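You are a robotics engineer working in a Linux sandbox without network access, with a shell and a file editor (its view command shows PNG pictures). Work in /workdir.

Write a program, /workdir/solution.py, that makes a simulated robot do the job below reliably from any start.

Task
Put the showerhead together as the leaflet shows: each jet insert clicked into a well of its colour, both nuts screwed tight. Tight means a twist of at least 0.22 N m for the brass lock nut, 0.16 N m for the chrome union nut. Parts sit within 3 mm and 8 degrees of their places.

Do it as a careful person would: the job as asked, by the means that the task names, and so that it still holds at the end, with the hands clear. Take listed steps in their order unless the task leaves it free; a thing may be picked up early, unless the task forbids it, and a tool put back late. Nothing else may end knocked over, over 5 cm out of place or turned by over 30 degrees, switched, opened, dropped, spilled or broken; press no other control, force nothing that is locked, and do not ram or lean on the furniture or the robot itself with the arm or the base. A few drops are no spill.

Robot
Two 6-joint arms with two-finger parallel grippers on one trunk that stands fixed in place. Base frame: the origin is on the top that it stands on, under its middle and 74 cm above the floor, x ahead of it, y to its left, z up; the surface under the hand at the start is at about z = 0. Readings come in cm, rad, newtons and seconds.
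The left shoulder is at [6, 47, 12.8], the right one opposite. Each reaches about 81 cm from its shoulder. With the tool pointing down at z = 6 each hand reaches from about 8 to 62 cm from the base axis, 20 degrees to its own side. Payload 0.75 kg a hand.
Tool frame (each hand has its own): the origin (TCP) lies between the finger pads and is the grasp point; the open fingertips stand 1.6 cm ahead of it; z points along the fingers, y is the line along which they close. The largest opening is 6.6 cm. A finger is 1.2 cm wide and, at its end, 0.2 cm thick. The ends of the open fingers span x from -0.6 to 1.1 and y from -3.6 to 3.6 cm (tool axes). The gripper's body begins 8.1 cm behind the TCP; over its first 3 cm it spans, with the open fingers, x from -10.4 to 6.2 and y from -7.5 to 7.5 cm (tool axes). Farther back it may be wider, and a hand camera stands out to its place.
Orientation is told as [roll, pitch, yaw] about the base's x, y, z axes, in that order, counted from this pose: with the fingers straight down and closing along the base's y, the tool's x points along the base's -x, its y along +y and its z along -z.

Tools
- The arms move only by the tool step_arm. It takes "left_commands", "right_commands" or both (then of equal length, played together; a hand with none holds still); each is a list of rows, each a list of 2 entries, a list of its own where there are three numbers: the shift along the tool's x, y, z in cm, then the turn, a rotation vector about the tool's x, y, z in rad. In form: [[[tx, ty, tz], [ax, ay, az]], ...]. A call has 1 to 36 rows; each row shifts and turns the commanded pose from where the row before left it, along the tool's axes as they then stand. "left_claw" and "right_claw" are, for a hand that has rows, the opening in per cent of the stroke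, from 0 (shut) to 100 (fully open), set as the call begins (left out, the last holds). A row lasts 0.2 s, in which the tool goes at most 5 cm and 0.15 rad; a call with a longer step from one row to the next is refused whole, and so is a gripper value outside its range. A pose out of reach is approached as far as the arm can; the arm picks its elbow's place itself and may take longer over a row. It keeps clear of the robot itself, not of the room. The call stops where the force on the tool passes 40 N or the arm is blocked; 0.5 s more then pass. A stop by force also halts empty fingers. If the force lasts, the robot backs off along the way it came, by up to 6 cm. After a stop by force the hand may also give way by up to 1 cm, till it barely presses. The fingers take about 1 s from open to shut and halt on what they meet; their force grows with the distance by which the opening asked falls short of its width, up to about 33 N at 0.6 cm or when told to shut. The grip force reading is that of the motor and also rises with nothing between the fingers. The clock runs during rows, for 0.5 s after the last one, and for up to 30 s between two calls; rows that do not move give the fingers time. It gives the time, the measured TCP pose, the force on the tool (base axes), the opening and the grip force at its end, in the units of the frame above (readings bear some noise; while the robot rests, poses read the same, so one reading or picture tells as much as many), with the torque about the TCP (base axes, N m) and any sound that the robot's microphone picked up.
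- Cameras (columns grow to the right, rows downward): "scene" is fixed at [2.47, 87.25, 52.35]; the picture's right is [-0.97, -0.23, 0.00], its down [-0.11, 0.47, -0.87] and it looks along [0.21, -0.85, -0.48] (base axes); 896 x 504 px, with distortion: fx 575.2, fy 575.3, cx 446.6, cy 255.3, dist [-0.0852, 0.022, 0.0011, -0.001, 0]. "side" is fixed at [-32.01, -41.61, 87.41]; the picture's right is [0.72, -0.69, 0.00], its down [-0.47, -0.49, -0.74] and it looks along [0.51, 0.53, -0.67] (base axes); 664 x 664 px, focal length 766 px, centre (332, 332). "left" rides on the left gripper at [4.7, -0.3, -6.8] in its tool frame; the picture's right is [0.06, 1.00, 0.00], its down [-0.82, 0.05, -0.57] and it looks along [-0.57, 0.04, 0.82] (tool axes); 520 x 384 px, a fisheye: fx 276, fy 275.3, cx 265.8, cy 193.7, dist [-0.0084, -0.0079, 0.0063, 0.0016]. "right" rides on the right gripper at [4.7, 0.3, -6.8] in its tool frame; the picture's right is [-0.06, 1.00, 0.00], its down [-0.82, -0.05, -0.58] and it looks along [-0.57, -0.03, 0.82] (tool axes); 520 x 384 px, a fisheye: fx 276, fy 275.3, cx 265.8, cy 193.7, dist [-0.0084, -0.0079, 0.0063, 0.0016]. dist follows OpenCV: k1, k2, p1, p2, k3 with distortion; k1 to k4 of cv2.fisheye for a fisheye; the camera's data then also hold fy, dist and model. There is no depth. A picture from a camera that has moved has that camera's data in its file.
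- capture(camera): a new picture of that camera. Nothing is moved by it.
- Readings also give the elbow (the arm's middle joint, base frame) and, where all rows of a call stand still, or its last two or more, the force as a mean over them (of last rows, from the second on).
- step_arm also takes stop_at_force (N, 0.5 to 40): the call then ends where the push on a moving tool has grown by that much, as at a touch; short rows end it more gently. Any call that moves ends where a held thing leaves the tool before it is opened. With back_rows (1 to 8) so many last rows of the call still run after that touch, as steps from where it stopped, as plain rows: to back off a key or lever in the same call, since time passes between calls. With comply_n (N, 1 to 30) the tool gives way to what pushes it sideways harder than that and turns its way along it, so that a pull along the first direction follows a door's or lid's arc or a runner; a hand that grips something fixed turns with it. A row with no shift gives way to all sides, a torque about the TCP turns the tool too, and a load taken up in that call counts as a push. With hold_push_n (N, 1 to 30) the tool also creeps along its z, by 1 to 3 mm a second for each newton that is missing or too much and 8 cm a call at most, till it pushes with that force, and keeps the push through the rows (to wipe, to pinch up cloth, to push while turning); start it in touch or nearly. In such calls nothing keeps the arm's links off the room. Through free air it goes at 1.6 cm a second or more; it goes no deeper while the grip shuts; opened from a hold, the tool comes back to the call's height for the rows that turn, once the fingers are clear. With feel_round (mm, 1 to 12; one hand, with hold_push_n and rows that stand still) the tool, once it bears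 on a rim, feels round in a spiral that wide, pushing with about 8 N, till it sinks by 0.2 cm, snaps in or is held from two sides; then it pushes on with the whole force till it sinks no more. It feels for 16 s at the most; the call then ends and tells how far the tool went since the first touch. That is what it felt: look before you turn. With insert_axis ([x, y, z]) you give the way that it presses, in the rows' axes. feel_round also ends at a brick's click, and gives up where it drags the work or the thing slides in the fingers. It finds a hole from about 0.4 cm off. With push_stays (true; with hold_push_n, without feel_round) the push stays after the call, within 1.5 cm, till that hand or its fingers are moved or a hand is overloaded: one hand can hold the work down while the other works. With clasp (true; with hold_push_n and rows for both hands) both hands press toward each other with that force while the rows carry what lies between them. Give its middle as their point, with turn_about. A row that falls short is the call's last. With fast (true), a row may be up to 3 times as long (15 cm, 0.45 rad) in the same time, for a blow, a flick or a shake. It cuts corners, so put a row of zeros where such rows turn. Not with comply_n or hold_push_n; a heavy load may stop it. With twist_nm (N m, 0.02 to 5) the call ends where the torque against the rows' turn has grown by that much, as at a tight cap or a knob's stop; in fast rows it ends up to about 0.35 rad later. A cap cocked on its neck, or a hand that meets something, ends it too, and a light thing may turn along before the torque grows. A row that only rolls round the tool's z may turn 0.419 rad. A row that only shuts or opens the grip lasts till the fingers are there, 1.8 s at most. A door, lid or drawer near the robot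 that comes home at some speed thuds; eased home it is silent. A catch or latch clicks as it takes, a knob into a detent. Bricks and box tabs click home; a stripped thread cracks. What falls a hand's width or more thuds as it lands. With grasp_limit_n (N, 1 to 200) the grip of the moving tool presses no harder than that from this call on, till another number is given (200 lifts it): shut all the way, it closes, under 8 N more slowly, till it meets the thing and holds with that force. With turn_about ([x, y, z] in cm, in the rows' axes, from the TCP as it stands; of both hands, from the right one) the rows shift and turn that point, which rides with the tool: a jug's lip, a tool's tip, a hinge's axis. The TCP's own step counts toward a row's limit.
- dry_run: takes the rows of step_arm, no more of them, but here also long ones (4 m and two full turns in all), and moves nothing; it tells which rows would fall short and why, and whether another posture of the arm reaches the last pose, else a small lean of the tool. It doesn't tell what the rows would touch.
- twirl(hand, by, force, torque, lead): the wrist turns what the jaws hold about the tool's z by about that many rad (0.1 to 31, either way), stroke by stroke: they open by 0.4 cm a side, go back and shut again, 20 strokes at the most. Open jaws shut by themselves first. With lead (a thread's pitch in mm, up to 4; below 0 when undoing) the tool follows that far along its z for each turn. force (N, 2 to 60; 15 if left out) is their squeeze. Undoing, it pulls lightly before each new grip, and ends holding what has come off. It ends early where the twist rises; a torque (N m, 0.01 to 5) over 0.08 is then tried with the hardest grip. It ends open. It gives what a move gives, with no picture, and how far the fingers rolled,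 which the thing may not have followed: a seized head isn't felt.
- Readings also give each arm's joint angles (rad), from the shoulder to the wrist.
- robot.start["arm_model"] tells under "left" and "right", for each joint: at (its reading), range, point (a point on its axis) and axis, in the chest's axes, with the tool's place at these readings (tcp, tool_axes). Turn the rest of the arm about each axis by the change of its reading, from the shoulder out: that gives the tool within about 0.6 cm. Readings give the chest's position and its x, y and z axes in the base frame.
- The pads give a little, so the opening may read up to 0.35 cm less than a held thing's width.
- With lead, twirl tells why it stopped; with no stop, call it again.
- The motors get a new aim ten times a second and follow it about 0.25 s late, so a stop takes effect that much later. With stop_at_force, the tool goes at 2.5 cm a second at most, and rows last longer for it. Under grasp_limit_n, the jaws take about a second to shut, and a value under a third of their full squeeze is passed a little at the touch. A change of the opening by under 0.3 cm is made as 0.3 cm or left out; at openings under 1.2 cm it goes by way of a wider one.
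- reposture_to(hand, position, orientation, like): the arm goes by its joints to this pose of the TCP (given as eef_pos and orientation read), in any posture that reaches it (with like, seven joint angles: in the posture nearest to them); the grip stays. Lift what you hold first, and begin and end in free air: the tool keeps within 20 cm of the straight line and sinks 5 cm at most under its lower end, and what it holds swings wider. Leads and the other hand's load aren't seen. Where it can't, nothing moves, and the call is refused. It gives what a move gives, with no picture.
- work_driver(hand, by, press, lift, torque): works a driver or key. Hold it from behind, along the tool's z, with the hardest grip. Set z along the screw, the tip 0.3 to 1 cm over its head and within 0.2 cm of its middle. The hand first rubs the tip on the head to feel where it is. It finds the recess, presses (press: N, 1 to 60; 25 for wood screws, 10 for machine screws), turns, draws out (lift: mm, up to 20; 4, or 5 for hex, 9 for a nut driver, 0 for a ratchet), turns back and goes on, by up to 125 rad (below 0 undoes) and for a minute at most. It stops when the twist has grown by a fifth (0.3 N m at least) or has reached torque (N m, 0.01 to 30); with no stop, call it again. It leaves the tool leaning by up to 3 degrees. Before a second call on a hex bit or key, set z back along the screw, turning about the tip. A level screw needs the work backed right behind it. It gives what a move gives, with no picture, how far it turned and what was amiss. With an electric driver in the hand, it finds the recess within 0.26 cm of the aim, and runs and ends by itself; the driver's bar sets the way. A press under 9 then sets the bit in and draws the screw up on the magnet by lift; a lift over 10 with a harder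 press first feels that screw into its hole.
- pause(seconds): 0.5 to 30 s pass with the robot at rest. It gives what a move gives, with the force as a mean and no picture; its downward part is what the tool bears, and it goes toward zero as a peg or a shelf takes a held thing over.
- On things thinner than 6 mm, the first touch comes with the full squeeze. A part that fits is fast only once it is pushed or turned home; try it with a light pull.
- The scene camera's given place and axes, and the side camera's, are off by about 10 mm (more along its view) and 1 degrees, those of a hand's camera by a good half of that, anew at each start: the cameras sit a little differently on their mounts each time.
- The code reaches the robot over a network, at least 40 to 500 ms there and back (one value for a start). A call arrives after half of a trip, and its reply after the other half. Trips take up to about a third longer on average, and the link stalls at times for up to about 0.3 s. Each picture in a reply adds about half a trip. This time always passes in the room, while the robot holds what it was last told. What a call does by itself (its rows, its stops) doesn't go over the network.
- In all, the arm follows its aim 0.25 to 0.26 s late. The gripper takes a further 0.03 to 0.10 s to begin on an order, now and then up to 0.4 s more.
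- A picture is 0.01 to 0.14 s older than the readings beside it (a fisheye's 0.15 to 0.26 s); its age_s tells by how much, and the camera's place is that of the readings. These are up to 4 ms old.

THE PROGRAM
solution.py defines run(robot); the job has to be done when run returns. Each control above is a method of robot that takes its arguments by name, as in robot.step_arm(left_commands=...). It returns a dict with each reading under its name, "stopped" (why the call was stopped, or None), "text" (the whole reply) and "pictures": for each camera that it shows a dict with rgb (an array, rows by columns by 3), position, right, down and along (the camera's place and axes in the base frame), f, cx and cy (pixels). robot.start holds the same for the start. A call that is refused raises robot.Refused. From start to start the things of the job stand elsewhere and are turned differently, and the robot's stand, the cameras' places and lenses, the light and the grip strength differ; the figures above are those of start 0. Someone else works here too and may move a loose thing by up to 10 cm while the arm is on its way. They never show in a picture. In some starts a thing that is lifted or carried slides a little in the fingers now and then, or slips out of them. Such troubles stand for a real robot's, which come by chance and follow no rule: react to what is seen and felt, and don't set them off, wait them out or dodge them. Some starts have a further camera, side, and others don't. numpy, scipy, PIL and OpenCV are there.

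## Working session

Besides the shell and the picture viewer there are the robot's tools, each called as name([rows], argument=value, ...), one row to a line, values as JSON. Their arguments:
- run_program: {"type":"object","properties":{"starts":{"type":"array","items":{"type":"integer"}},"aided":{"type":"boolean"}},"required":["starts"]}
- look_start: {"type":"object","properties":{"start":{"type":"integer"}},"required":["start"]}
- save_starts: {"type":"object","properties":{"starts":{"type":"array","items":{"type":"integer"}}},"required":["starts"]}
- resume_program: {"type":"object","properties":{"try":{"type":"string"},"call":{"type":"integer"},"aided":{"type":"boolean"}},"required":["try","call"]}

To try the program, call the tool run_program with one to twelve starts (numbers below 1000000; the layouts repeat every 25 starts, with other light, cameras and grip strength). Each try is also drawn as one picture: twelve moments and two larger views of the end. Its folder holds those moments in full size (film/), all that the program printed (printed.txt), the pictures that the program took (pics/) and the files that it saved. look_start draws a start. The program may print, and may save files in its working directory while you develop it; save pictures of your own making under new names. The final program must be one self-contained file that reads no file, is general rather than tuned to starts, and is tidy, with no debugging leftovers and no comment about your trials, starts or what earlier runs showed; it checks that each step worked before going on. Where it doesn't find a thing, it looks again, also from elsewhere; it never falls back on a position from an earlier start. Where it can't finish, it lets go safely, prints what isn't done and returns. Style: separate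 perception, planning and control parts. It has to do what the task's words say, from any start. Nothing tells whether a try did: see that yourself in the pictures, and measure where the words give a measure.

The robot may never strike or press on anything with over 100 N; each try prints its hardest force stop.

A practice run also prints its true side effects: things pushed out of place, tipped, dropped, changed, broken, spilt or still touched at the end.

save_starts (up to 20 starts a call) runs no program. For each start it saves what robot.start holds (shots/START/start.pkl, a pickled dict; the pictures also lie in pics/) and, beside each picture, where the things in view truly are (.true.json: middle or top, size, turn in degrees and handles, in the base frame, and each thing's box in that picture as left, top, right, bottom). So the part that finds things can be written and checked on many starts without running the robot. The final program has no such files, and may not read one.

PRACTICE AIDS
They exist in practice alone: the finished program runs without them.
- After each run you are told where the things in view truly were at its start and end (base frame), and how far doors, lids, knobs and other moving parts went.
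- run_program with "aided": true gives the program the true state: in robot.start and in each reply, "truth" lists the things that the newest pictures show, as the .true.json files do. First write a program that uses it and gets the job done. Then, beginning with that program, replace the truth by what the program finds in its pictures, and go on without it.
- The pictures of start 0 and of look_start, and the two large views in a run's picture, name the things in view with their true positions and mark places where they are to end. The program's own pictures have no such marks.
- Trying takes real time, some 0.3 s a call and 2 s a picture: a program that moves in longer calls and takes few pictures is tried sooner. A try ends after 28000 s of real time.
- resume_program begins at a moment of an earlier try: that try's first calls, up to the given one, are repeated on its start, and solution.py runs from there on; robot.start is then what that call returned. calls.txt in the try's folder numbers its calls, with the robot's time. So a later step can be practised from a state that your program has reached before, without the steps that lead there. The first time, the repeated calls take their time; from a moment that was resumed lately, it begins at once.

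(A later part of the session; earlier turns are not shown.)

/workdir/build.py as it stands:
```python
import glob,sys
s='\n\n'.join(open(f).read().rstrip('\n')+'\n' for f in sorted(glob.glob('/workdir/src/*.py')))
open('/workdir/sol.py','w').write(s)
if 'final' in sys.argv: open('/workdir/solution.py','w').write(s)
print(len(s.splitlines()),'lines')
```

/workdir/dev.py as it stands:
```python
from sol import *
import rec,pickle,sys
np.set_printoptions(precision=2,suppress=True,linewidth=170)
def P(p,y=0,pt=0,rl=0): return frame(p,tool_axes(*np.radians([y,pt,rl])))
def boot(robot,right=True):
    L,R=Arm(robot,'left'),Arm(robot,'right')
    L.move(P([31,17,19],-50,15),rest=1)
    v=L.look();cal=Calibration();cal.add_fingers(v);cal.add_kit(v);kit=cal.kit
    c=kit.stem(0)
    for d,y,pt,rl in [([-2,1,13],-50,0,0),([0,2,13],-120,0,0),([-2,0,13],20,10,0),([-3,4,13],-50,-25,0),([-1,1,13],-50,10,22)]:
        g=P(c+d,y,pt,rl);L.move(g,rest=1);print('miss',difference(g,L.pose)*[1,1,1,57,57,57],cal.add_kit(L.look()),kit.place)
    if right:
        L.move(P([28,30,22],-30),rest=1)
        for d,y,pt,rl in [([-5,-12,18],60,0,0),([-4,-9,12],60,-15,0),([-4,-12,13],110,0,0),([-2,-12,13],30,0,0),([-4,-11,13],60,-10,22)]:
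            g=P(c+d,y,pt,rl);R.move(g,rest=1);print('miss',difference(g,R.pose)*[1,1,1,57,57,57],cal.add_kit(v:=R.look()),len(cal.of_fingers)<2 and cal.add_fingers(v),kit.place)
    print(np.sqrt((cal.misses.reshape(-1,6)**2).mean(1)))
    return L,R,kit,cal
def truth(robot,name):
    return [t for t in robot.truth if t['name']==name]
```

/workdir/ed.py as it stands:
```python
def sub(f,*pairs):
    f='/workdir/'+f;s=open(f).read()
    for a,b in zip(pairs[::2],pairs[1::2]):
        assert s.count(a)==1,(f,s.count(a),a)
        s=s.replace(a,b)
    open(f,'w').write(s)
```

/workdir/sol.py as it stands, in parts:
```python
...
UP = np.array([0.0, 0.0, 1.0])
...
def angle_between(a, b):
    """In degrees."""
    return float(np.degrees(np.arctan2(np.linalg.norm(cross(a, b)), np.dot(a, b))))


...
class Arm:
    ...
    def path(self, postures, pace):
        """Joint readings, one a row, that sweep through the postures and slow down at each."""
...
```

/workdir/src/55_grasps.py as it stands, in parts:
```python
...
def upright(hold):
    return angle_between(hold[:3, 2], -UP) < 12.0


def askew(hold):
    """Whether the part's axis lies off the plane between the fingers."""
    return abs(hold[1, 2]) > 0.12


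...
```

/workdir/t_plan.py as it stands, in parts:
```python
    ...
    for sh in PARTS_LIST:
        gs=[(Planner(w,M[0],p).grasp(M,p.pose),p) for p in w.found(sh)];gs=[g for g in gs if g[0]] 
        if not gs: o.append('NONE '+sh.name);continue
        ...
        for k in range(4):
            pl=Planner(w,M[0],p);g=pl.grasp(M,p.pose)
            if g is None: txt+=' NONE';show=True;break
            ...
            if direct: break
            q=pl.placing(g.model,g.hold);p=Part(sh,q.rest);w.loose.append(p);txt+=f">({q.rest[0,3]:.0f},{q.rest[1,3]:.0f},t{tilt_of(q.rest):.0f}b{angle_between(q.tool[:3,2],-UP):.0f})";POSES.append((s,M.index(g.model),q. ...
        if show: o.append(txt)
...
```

```bash
cd /workdir && cat > /tmp/e3.py <<'EOF'
import sys; sys.path.insert(0,'/workdir')
from ed import sub
sub('src/55_grasps.py','return angle_between(hold[:3, 2], -UP) < 12.0','return angle_between(hold[:3, 2], -UP) < 12.0 and not askew(hold)')
EOF
python3 /tmp/e3.py; python3 build.py; sed -i 's/Planner(w,M\[0\],p).grasp(M,p.pose)/Planner(w,M[0],p).best_grasp(M,p.pose)/; s/g=pl.grasp(M,p.pose)/g=pl.best_grasp(M,p.pose)/; s/q=pl.placing(g.model,g.hold);/q=pl.placing(g.model,g.hold) or pl.any_placing(g.model,g.hold);txt+="*"*int(askew(g.hold));/' t_plan.py; (timeout 550 python3 t_plan.py 0 1 2 3 4 5 6 7 8 9 10 11 12 > /tmp/p1.txt 2>&1 &  timeout 550 python3 t_plan.py 13 14 15 16 17 18 19 20 21 22 23 24 > /tmp/p2.txt 2>&1; wait); cat /tmp/p1.txt /tmp/p2.txt | cut -c1-420
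```

```text
2200 lines
0 3.5 ins(8,1,t0) Ls-20a20c3.8>(11,16,t0b6) Ls-0a0c0.0 | she(34,-12,t0) Rs-0a0c3.5>(18,-6,t0b0) Ls-0a0c0.0
1 71.6 ins(19,-2,t30) Ls-0a30c0.7 | she(39,-12,t0) Rs-0a0c3.8>(23,-5,t0b0) Ls-0a0c0.0 | swi(29,45,t98) Ls90a8c7.2>(29,47,t98b8) Ls-54a44c5.8>(30,46,t0b38) Ls-0a0c0.0
2 6.9 ins(19,1,t32) Ls-0a32c0.9 | ins(31,-22,t29) Rs-20a9c4.0>(23,1,t0b6) Ls-0a0c0.0 | ins(19,6,t90) Ls-62a28c4.9>(16,10,t0b34) Ls-0a0c0.0 | she(39,-12,t0) Rs-0a0c3.8>(23,-5,t0b0) Ls-0a0c0.0
3 9.3 ins(31,-22,t31) Rs-20a11c4.1>(23,1,t0b6) Ls-0a0c0.0 | ins(18,-19,t90) Rs54a36c5.4>(23,1,t0b26) Ls-0a0c0.0 | ins(18,6,t90) Ls-62a28c4.9>(16,10,t0b34) Ls-0a0c0.0 | she(41,-10,t0) Rs-0a0c3.8>(23,-5,t0b0) Ls-0a0c0.0
4 41.5 ins(19,-9,t28) Ls-0a28c0.6 | ins(31,-22,t27) Rs-20a7c4.0>(23,1,t0b6) Ls-0a0c0.0 | ins(8,5,t0) Ls-0a0c2.9 | she(39,-12,t0) Rs-0a0c3.8>(23,-5,t0b0) Ls-0a0c0.0 | swi(15,36,t98) Ls-135a37c9.4>(23,28,t98b30) Ls-54a44c5.7>(23,28,t0b38) Ls-0a0c0.0
5 3.0 she(39,-12,t0) Rs-0a0c3.8>(23,-5,t0b0) Ls-0a0c0.0 | nut(22,48,t0) Ls-20a20c3.6>(30,46,t0b6) Ls-0a0c0.0
6 75.4 she(39,-12,t0) Rs-0a0c3.8>(23,-5,t0b0) Ls-0a0c0.0 | swi(35,45,t98) Ls-105a7c7.2>(39,46,t98b7) Ls-54a44c5.9>(39,46,t0b38) Ls-0a0c0.0
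7 50.0 ins(18,-14,t90) Rs62a28c5.3>(23,1,t0b34) Ls-0a0c0.0 | she(39,-12,t0) Rs-0a0c3.8>(23,-5,t0b0) Ls-0a0c0.0 | nut(21,46,t0) Ls-20a20c3.7>(30,46,t0b4) Ls-0a0c0.0 | swi(16,24,t98) Ls-54a44c5.7>(16,24,t0b38) Ls-0a0c0.0
8 3.7 ins(28,-22,t42) Rs-20a22c4.3>(23,1,t0b6) Ls-0a0c0.0 | she(39,-12,t0) Rs-0a0c3.8>(23,-5,t0b0) Ls-0a0c0.0
9 2.2 ins(23,-22,t27) Rs-20a7c4.0>(23,1,t0b6) Ls-0a0c0.0 | ins(9,3,t0) Ls-0a0c1.5 | she(39,-12,t0) Rs-0a0c3.8>(23,-5,t0b0) Ls-0a0c0.0 | str(20,39,t0) Ls-0a0c1.1
10 1.3 she(39,-12,t0) Rs-0a0c3.8>(23,-5,t0b0) Ls-0a0c0.0
11 1.9 she(39,-12,t0) Rs-0a0c3.8>(23,-5,t0b0) Ls-0a0c0.0 | str(24,41,t44) Ls-0a44c6.3
12 42.4 dis(40,41,t9) Ls-0a9c0.1 | she(39,-12,t0) Rs-0a0c3.8>(23,-5,t0b0) Ls-0a0c0.0 | nut(27,42,t19) Ls-0a19c0.4 | str(19,27,t29) Ls-0a29c0.7 | swi(17,38,t98) Ls-135a37c9.0>(26,32,t98b30) Ls-54a44c5.7>(26,32,t0b38) Ls-0a0c0.0
13 16.4 ins(19,-6,t31) Ls-0a31c0.7 | ins(18,11,t90) Ls54a36c4.8>(16,11,t0b26) Ls-0a0c0.0 | ins(30,-23,t90) Rs-90a0c7.4>(24,2,t90b0) Ls54a36c4.9>(16,10,t0b26) Ls-0a0c0.0 | she(39,-12,t0) Rs-0a0c3.8>(23,-5,t0b0) Ls-0a0c0.0 | nut(18,34,t17) Ls-0a17c3.1
14 2.5 ins(28,-22,t26) Rs-0a26c3.4>(23,1,t0b0) Ls-0a0c0.0 | she(39,-12,t0) Rs-0a0c3.8>(23,-5,t0b0) Ls-0a0c0.0 | nut(24,42,t17) Ls-0a17c0.3 | nut(13,32,t0) Ls-0a0c1.9
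15 2.0 she(39,-12,t0) Rs-0a0c3.8>(23,-5,t0b0) Ls-0a0c0.0
16 2.0 she(39,-12,t0) Rs-0a0c3.8>(23,-5,t0b0) Ls-0a0c0.0 | nut(10,34,t0) Ls-20a20c3.6>(13,24,t0b6) Ls-0a0c0.0
17 2.0 ins(26,-22,t30) Rs-20a10c4.0>(23,1,t0b6) Ls-0a0c0.0 | she(40,-7,t0) Rs-0a0c3.8>(23,-5,t0b0) Ls-0a0c0.0
18 54.7 ins(18,-23,t90) Rs54a36c5.5>(23,1,t0b26) Ls-0a0c0.0 | dis(40,41,t8) Ls-0a8c0.1 | she(39,-12,t0) Rs-0a0c3.8>(23,-5,t0b0) Ls-0a0c0.0 | swi(15,35,t98) Ls-135a37c8.6>(25,31,t98b30) Ls-54a44c5.7>(25,31,t0b38) Ls-0a0c0.0
19 2.1 she(39,-12,t0) Rs-0a0c3.8>(23,-5,t0b0) Ls-0a0c0.0 | nut(10,31,t0) Ls-0a0c2.0
20 6.4 ins(21,-22,t28) Rs-20a8c4.0>(23,2,t0b6) Ls-0a0c0.0 | ins(18,-1,t90) Ls-62a28c5.0>(16,10,t0b34) Ls-0a0c0.0 | she(39,-12,t0) Rs-0a0c3.8>(23,-5,t0b0) Ls-0a0c0.0 | str(20,41,t0) Ls-0a0c2.2
21 6.0 ins(19,16,t33) Ls-0a33c0.8 | ins(19,4,t90) Ls-62a28c4.9>(16,10,t0b34) Ls-0a0c0.0 | she(39,-12,t0) Rs-0a0c3.8>(23,-5,t0b0) Ls-0a0c0.0
22 1.4 ins(19,12,t29) Ls-0a29c0.7 | she(39,-12,t0) Rs-0a0c3.8>(23,-5,t0b0) Ls-0a0c0.0 | nut(25,41,t23) Ls-0a23c0.5
23 1.7 ins(19,-17,t31) Rs-0a31c3.3>(23,1,t0b0) Ls-0a0c0.0 | she(40,-9,t0) Rs-0a0c3.8>(23,-5,t0b0) Ls-0a0c0.0 | nut(19,30,t23) Ls-0a23c0.5
24 3.4 ins(8,-1,t0) Ls-20a20c3.7>(16,10,t0b6) Ls-0a0c0.0 | she(39,-12,t0) Rs-0a0c3.8>(23,-5,t0b0) Ls-0a0c0.0
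```

```bash
cd /workdir && ls && wc -l src/*.py sol.py && cat build.py && cat devsol.py
```

```text
G.pkl
__pycache__
build.py
cal0.py
cal1.py
collect.py
dev.py
devsol.py
dryB.pkl
ed.py
ex.py
ex2.py
geo.py
hv.py
lg.sh
mont.py
pics
pnp0.py
prof.py
rec.py
runs
shots
show.py
snap.py
snapio.py
snaps
sol.py
solution.py
src
src_025
srv0.py
srv1.py
start0
t_a.py
t_bias.py
t_cal.py
t_close.py
t_cov.py
t_creep.py
t_creep2.py
t_data.py
t_det.py
t_det2.py
t_dry.py
t_f2.py
t_fing.py
t_held.py
t_lens.py
t_plan.py
t_prof.py
t_route.py
t_settle.py
t_settle2.py
t_srv.py
tracer.py
v
vw.py
x_cont.py
x_washer.py
    61 src/00_head.py
   190 src/10_geometry.py
   168 src/20_pictures.py
   223 src/30_kit.py
   119 src/40_shapes.py
   326 src/45_parts.py
    81 src/47_stack.py
   135 src/50_space.py
   262 src/55_grasps.py
   187 src/60_arm.py
   216 src/70_handling.py
   175 src/75_assembly.py
    33 src/80_job.py
  2200 sol.py
  4376 total
import glob,sys
s='\n\n'.join(open(f).read().rstrip('\n')+'\n' for f in sorted(glob.glob('/workdir/src/*.py')))
open('/workdir/sol.py','w').write(s)
if 'final' in sys.argv: open('/workdir/solution.py','w').write(s)
print(len(s.splitlines()),'lines')
import sys; sys.path.insert(0,'/workdir'); sys.dont_write_bytecode=True
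from tracer import run
```

```bash
cd /workdir && cat src/00_head.py src/10_geometry.py src/20_pictures.py
```

```text
"""Puts the showerhead together as its leaflet shows. Lengths are in cm, in the robot's base frame."""

import contextlib
import functools
import itertools
from collections import namedtuple

import cv2
import numpy as np
from scipy.optimize import least_squares
from scipy.spatial.transform import Rotation

# =============================================================================
# What is known beforehand: the robot's build and the kit's sizes
# =============================================================================

CAMERA_SEAT = {"left": ((4.71, -0.28, -6.82), (-28.07, -26.43, 83.63)),
               "right": ((4.71, 0.28, -6.82), (-26.86, -28.52, 90.20))}
WRIST_TO_TCP = 20.0
WRIST_REACH = 60.0
FULL_OPENING = 6.6
FINGERTIP = np.array([0.33, 0.0, 1.6])
# Cuts through a finger: z, least and most x, and how far its two faces lie outside the opening.
FINGER = np.array([[1.6, -0.16, 0.82, 0.0, 0.2], [-1.0, -1.12, 1.38, 0.25, 1.23], [-2.0, -1.47, 1.65, 0.355, 1.7],
                   [-3.9, -2.6, 2.1, 0.45, 2.6], [-4.9, -3.3, 2.9, 0.5, 2.9], [-6.0, -3.2, 2.8, 0.5, 2.9],
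                   [-8.0, -2.7, 2.3, 0.5, 2.9]])
# The hand's rail, its two cameras and its wrist, as spans along the tool's x, y and z.
HAND_BOXES = (((-3.8, 2.2), (-7.6, 7.6), (-11.0, -7.8)), ((3.3, 6.3), (-1.8, 1.8), (-9.3, -6.9)),
              ((-10.4, -4.0), (-2.5, 2.5), (-14.5, -10.0)), ((-3.0, 3.0), (-3.0, 3.0), (-21.0, -11.5)))
# The trunk as pillars (x, y, radius, top), and an arm's base as (radius, top).
ROBOT_PILLARS = ((0.0, 0.0, 5.0, 5.5), (0.0, 0.0, 4.0, 10.5), (-2.0, 0.0, 3.5, 60.0))
ARM_BASE = ((11.0, 2.5), (7.5, 16.0))

# The kit's frame has its origin on the table under the face plate's stem, x away from the plate's tab.
BOARD_MIDDLE = np.array([-1.2, 0.0])
BOARD_HALF = np.array([13.5, 31.0])
BOARD_TOP = 0.9
BOARD_MARGIN = 0.29
PLATE_RADIUS = 6.7
WELL_CIRCLE = 4.3
WELL_RADIUS = 1.54
WELL_TOP = 1.97
WELL_FLOOR = 1.4
STEM_TOP = 8.3
PEG = (7.3, 12.5)
PEG_TOP = 1.8
# The plate's stem, the plate in its holder and the plate's tab, as pillars.
KIT_PILLARS = np.array([(0.0, 0.0, 0.9, STEM_TOP), (0.0, 0.0, 8.4, 2.3), (-8.0, 0.0, 1.6, 2.3)])
# Parts lie within this span of x and y. The leaflet leans back behind it, and other things may lie beside it.
WORK_AREA = np.array([[-36.0, 14.5], [-43.0, 43.0]])
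LEAFLET_FOOT = 14.5
LEAFLET_LEAN = 0.5
CLUTTER_HEIGHT = 7.5


class Trouble(Exception):
    """A step could not be done."""


class Blocked(Trouble):
    """An arm did not get where it was to go."""
# =============================================================================
# Geometry and kinematics
# =============================================================================

UP = np.array([0.0, 0.0, 1.0])
FINGERS_DOWN = np.diag([-1.0, 1.0, -1.0])


def first(choices):
    """The first of the choices that is not None."""
    return next((choice for choice in choices if choice is not None), None)


def unit(v):
    v = np.asarray(v, float)
    return v / (np.linalg.norm(v, axis=-1, keepdims=True) + 1e-12)


def cross(a, b):
    a, b = np.asarray(a, float), np.asarray(b, float)
    return a[..., [1, 2, 0]] * b[..., [2, 0, 1]] - a[..., [2, 0, 1]] * b[..., [1, 2, 0]]


def rotation(vector):
    return cv2.Rodrigues(np.array(vector, float))[0]


def rotation_vector(matrix):
    return Rotation.from_matrix(matrix).as_rotvec()


def angle_between(a, b):
    """In degrees."""
    return float(np.degrees(np.arctan2(np.linalg.norm(cross(a, b)), np.dot(a, b))))


def turn_onto(a, b):
    """The smallest rotation that takes direction a to direction b."""
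    axis = cross(a, b)
    if np.linalg.norm(axis) < 1e-9:
        axis = cross(a, [0.8, 0.6, 0.0] if abs(a[2]) > 0.5 else UP)
    return rotation(unit(axis) * np.radians(angle_between(a, b)))


def heading(yaw):
    return np.array([np.cos(yaw), np.sin(yaw), 0.0])


def bearing(vector):
    return float(np.arctan2(vector[1], vector[0]))


def flat_distance(a, b):
    return float(np.hypot(a[0] - b[0], a[1] - b[1]))


def frame(position=(0.0, 0.0, 0.0), axes=None):
    pose = np.eye(4)
    pose[:3, 3] = position
    if axes is not None:
        pose[:3, :3] = axes
    return pose


def inverse(pose):
    return frame(-pose[:3, :3].T @ pose[:3, 3], pose[:3, :3].T)


def apply(pose, points):
    return np.asarray(points, float) @ pose[:3, :3].T + pose[:3, 3]


def nudged(pose, step):
    """The pose shifted by step[:3] and turned about its own origin by step[3:], in outer axes."""
    return frame(pose[:3, 3] + step[:3], rotation(step[3:]) @ pose[:3, :3])


def shifted(pose, shift):
    return frame(pose[:3, 3] + shift, pose[:3, :3])


def difference(pose, reference):
    """The step that nudges reference into pose."""
    return np.r_[pose[:3, 3] - reference[:3, 3], rotation_vector(pose[:3, :3] @ reference[:3, :3].T)]


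def tool_axes(yaw, pitch=0.0, roll=0.0):
    """Fingers down, camera looking along yaw; pitch leans the camera's view towards the vertical."""
    return Rotation.from_euler("ZYX", [yaw, pitch, roll]).as_matrix() @ FINGERS_DOWN


def squared_up(matrix):
    u, _, v = np.linalg.svd(matrix)
    return u @ v


class ArmModel:
    """An arm's kinematics, with the errors that lie between its readings and where it truly is.

    The errors are six joint offsets, the sag of three joints under the arm's weight and the
    camera's seat on the hand, each in units of its expected spread.
    """

    SPREAD = np.r_[[0.03, 0.015, 0.015, 0.05, 0.03, 0.02], [0.002, 0.004, 0.005], [0.5] * 3, [0.01] * 3]

    def __init__(self, start, side):
        data = start["arm_model"][side]
        self.used = [i for i, axis in enumerate(data["axis"]) if np.any(axis)]
        chest = frame(start["chest position"], squared_up(np.array(start["chest axes"]).T))
        self.home = np.array(data["at"])[self.used]
        self.limits = np.array(data["range"])[self.used]
        self.points = apply(chest, np.array(data["point"])[self.used])
        self.axes = unit(np.array(data["axis"])[self.used] @ chest[:3, :3].T)
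        self.home_tool = chest @ frame(data["tcp"], squared_up(np.array(data["tool_axes"]).T))
        self.shoulder = self.points[1]
        self.given_seat = frame(CAMERA_SEAT[side][0], rotation(np.radians(CAMERA_SEAT[side][1])))
        self.errors = np.zeros(len(self.SPREAD))

    def chain(self, joints):
        """The tool's pose, and a point on each joint's axis and its direction."""
        turn, shift = np.eye(3), np.zeros(3)
        points, axes = np.empty((6, 3)), np.empty((6, 3))
        for i, (point, axis) in enumerate(zip(self.points, self.axes)):
            points[i], axes[i] = turn @ point + shift, turn @ axis
            turn = turn @ rotation(axis * (joints[i] - self.home[i]))
            shift = points[i] - turn @ point
        return frame(shift, turn) @ self.home_tool, points, axes

    def jacobian(self, joints, point=None):
        tool, points, axes = self.chain(joints)
        return np.hstack([cross(axes, (tool[:3, 3] if point is None else point) - points), axes]).T

    def joints_at(self, pose, seed):
        """Joint angles that give this pose in the error-free model, or None."""
        joints = np.array(seed, float)
        for _ in range(25):
            tool, points, axes = self.chain(joints)
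            miss = difference(pose, tool)
            if np.abs(miss[:3]).max() < 1e-3 and np.abs(miss[3:]).max() < 1e-4:
                return joints
            jacobian = np.hstack([cross(axes, tool[:3, 3] - points), axes]).T
            step = np.linalg.lstsq(jacobian, miss, rcond=1e-7)[0]
            joints += step * min(1.0, 0.5 / np.abs(step).max())
        return None

    def joint_errors(self, joints):
        errors = self.errors * self.SPREAD
        tool, points, axes = self.chain(joints)
        masses = np.array([points[1] + points[2], points[2] + points[4], points[4] + tool[:3, 3]]) / 2
        result = errors[:6].copy()
        for k, joint in enumerate((1, 2, 4)):
            moment = cross((masses[k:] - points[joint]).sum(0), -0.075 * UP) @ axes[joint]
            result[joint] += errors[6 + k] * moment
        return result

    def seat(self):
        return nudged(self.given_seat, (self.errors * self.SPREAD)[9:])

    def tool(self, readings):
        return self.chain(readings + self.joint_errors(readings))[0]

    def camera(self, readings):
        return self.tool(readings) @ self.seat()

    def readings_for(self, pose, seed=None, slack=False):
        """The joint readings at which the tool truly has this pose, or None where it is out of reach.

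        Plans keep a margin to the arm's limits, which is left as slack for corrections.
        """
        wrist = pose[:3, 3] - WRIST_TO_TCP * pose[:3, 2]
        if np.linalg.norm(wrist - self.shoulder) > WRIST_REACH - (0.0 if slack else 0.6):
            return None
        joints = self.joints_at(pose, self.rough_joints(pose) if seed is None else seed)
        if joints is None:
            return None
        readings = joints - self.joint_errors(joints - self.joint_errors(joints))
        margin = min((readings - self.limits[:, 0]).min(), (self.limits[:, 1] - readings).min(),
                     readings[4] - 0.12)
        return readings if margin > (0.04 if slack else 0.12) else None

    def rough_joints(self, pose):
        """A posture near the pose, with the elbow up and the forearm not rolled over."""
        wrist = pose[:3, 3] - WRIST_TO_TCP * pose[:3, 2]
        swing = bearing(wrist - self.shoulder) - bearing(self.points[4] - self.shoulder)
        joints = np.array([self.home[0] + swing * self.axes[0, 2], 0.0, 1.6, 0.0, 1.5, 0.0])
        joints[0] = (joints[0] + np.pi) % (2 * np.pi) - np.pi
        tool, _, axes = self.chain(joints)
        aligned = turn_onto(pose[:3, 2], tool[:3, 2]) @ pose[:3, :3]
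        joints[5] = rotation_vector(aligned @ tool[:3, :3].T) @ axes[5]
        return joints
# =============================================================================
# Perception: pictures, and fitting outlines to them
# =============================================================================

# Mixes of red, green and blue that are higher on a paint than on what lies around it.
CONTRAST = {"green": (-0.5, 1.0, -0.5), "orange": (0.7, -0.1, -0.6), "red": (0.8, -0.6, -0.2),
            "brass": (0.55, 0.25, -0.8), "blue": (-0.8, 0.0, 0.8), "dark": (-0.2, -0.2, -0.2),
            "white": (0.3, 0.2, 0.1), "metal": (0.0, 0.0, 0.0)}
# Hue range in degrees and least saturation.
COLOURS = {"green": (95, 170, 0.27), "orange": (14, 33, 0.47), "red": (-20, 14, 0.42),
           "brass": (27, 75, 0.45), "blue": (190, 235, 0.2)}

Outline = namedtuple("Outline", "points tangents outwards contrasts")
Fit = namedtuple("Fit", "pose information matched share")


class View:
    """A picture from a hand's fisheye camera, with where that camera truly was."""

    def __init__(self, picture, model, joints, opening):
        self.focal = np.array([picture["f"], picture["fy"]])
        self.centre = np.array([picture["cx"], picture["cy"]])
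        self.distortion = np.r_[np.asarray(picture["dist"], float)[::-1], 1.0]
        axes = squared_up(np.array([picture["right"], picture["down"], picture["along"]]).T)
        read_tool = frame(picture["position"], axes) @ inverse(model.given_seat)
        self.model = model
        self.readings = model.joints_at(read_tool, joints)
        self.opening = opening
        self.rgb = cv2.GaussianBlur(np.asarray(picture["rgb"], np.float32), (0, 0), 0.7)
        self.size = np.array(self.rgb.shape[1::-1])
        hsv = cv2.cvtColor(cv2.GaussianBlur(self.rgb, (0, 0), 0.6) / 255, cv2.COLOR_RGB2HSV)
        self.hue, self.saturation, self.value = (hsv[..., 0] + 60) % 360 - 60, hsv[..., 1], hsv[..., 2]
        self.relocate()

    def relocate(self):
        """Takes up the arm's latest calibration, and marks the pixels that show neither fingers nor dark corners."""
        self.tool = self.model.tool(self.readings)
        self.pose = self.tool @ self.model.seat()
        self.eye = self.pose[:3, 3]
        self.clear = np.zeros(self.value.shape, np.uint8)
        cv2.circle(self.clear, tuple(int(c) for c in self.centre), int(1.02 * self.focal[0]), 1, -1)
        for finger in finger_corners(self.opening):
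            for piece in zip(finger, finger[1:]):
                hull = cv2.convexHull(np.rint(self.project(apply(self.tool, np.vstack(piece)))).astype(np.int32))
                cv2.fillConvexPoly(self.clear, hull, 0)
        self.clear = cv2.erode(self.clear, np.ones((7, 7)), borderValue=0)

    def project(self, points):
        local = (np.asarray(points, float) - self.eye) @ self.pose[:3, :3]
        off_axis = np.hypot(local[..., 0], local[..., 1]) + 1e-12
        angle = np.minimum(np.arctan2(off_axis, local[..., 2]), 1.5)
        scale = angle * np.polyval(self.distortion, angle ** 2) / off_axis
        return local[..., :2] * scale[..., None] * self.focal + self.centre

    def rays(self, pixels):
        flat = (np.asarray(pixels, float) - self.centre) / self.focal
        bent = angle = np.linalg.norm(flat, axis=-1) + 1e-12
        for _ in range(3):
            angle = bent / np.polyval(self.distortion, angle ** 2)
        local = np.concatenate([flat * (np.sin(angle) / bent)[..., None], np.cos(angle)[..., None]], -1)
        return local @ self.pose[:3, :3].T

    def on_level(self, pixels, height):
        """Where the rays through these pixels meet a level plane."""
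        rays = self.rays(pixels)
        return self.eye + rays * ((height - self.eye[2]) / np.minimum(rays[..., 2], -0.02))[..., None]

    @staticmethod
    def sample(image, pixels):
        """The image at pixels given as a table of rows by columns by 2."""
        return cv2.remap(image, np.asarray(pixels, np.float32), None, cv2.INTER_LINEAR)

    def shows(self, points):
        """Which points are in the picture and not behind a finger."""
        index = np.clip(np.rint(self.project(points)).astype(int), 0, self.size - 1)
        local = apply(inverse(self.tool), points)
        between_fingers = (np.abs(local[..., 1]) < self.opening / 2 + 0.03) & (np.abs(local[..., 2]) < 2.5)
        return (self.clear[index[..., 1], index[..., 0]] > 0) | (between_fingers & (np.abs(local[..., 0]) < 3))

    def mask(self, colour):
        low, high, saturation = COLOURS[colour]
        return (self.hue > low) & (self.hue < high) & (self.saturation > saturation) & (self.value > 0.08)

    def normals(self, outline):
        """An outline's pixels, and its outward normals in the picture."""
        pixels = self.project(outline.points)
        along = unit(self.project(outline.points + 0.01 * outline.tangents) - pixels)
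        normals = np.c_[along[:, 1], -along[:, 0]]
        side = ((self.project(outline.points + 0.01 * outline.outwards) - pixels) * normals).sum(1)
        return pixels, normals * np.where(side < 0, -1.0, 1.0)[:, None]

    def snap(self, pixels, normals, contrasts, reach):
        """For each pixel, the offset along its normal to the best edge within reach, and that edge's strength.

        An edge is a fall of the given colour mix; with a mix of zero, any change of colour.
        """
        steps = np.arange(-reach - 1.0, reach + 1.01, 0.5)
        profile = self.sample(self.rgb, pixels[:, None] + steps[None, :, None] * normals[:, None])
        fall = profile[:, :-2] - profile[:, 2:]
        strength = np.where(contrasts.any(1)[:, None], np.einsum("nsc,nc->ns", fall, contrasts),
                            0.35 * np.linalg.norm(fall, axis=2))
        nearness = 1.0 - 0.5 * (steps[2:-2] / (reach + 0.5)) ** 2
        peaks = (strength[:, 1:-1] >= strength[:, :-2]) & (strength[:, 1:-1] > strength[:, 2:])
        best = (strength[:, 1:-1] * nearness * peaks).argmax(1)
        rows = np.arange(len(pixels))
        before, peak, after = (strength[rows, best + k] for k in range(3))
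        offsets = steps[best + 2] + 0.25 * (before - after) / np.minimum(before - 2 * peak + after, -1e-6)
        return np.where(peaks[rows, best], offsets, 0.0), np.where(peaks[rows, best], peak, 0.0)


def circle(count):
    angles = (np.arange(count) + 0.5) * 2 * np.pi / count
    return np.c_[np.cos(angles), np.sin(angles), np.zeros(count)]


def finger_corners(opening):
    """The corners of each cut through each finger, in the tool's frame."""
    cuts = np.array([[[x, opening / 2 + y, z] for x in (back, front) for y in (inner, outer)]
                     for z, back, front, inner, outer in FINGER])
    return cuts, cuts * [1, -1, 1]


def seen_part(view, pose, outline):
    """An outline given in a thing's own frame, placed at its pose and cut down to what the view shows."""
    points = apply(pose, outline.points)
    seen = view.shows(points)
    return Outline(points[seen], outline.tangents[seen] @ pose[:3, :3].T, outline.outwards[seen] @ pose[:3, :3].T,
                   outline.contrasts[seen])


def joined(outlines):
    return Outline(*map(np.vstack, zip(*outlines)))


def edge_equations(view, outline, origin, reach):
    """Offsets from an outline to the picture's edges, their strengths, and their slopes by a nudge about origin."""
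    if len(outline.points) == 0:
        return np.zeros((0, 8))
    pixels, normals = view.normals(outline)
    slopes = np.array([((view.project(outline.points + 1e-3 * axis) - pixels) * normals).sum(1) / 1e-3
                       for axis in np.eye(3)]).T
    return np.c_[np.transpose(view.snap(pixels, normals, outline.contrasts, reach)),
                 slopes, cross(outline.points - origin, slopes)]


def align(views, outline_at, pose, reaches, doubts=None):
    """Moves a thing's pose until its outline lies on the edges in the views.

    outline_at(view, pose) gives the outline. doubts(pose) gives what speaks against a pose
    beforehand, as numbers in units of their spread. reaches are the search widths in pixels.
    """
    damping = np.diag([0.3] * 3 + [10.0] * 3)
    for reach in reaches:
        table = np.vstack([edge_equations(view, outline_at(view, pose), pose[:3, 3], reach) for view in views])
        offsets, strengths, slopes = table[:, 0], table[:, 1], table[:, 2:]
        known, pull = damping, np.zeros(6)
        if doubts is not None:
            doubt = doubts(pose)
            change = np.array([(doubts(nudged(pose, 1e-4 * step)) - doubt) / 1e-4 for step in np.eye(6)]).T
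            known, pull = damping + change.T @ change, -change.T @ doubt
        step, spread = np.zeros(6), max(0.5, reach / 3)
        for _ in range(4):
            weights = np.clip((strengths - 1.5) / 4.0, 0, 1) / (spread ** 2 + (offsets - slopes @ step) ** 2) / 3
            information = slopes.T @ (weights[:, None] * slopes) + known
            step = np.linalg.solve(information, slopes.T @ (weights * offsets) + pull)
        pose = nudged(pose, step)
    matched = int(((strengths > 2.5) & (np.abs(offsets - slopes @ step) < 1.0)).sum())
    return Fit(pose, information, matched, matched / max(len(offsets), 1))
```

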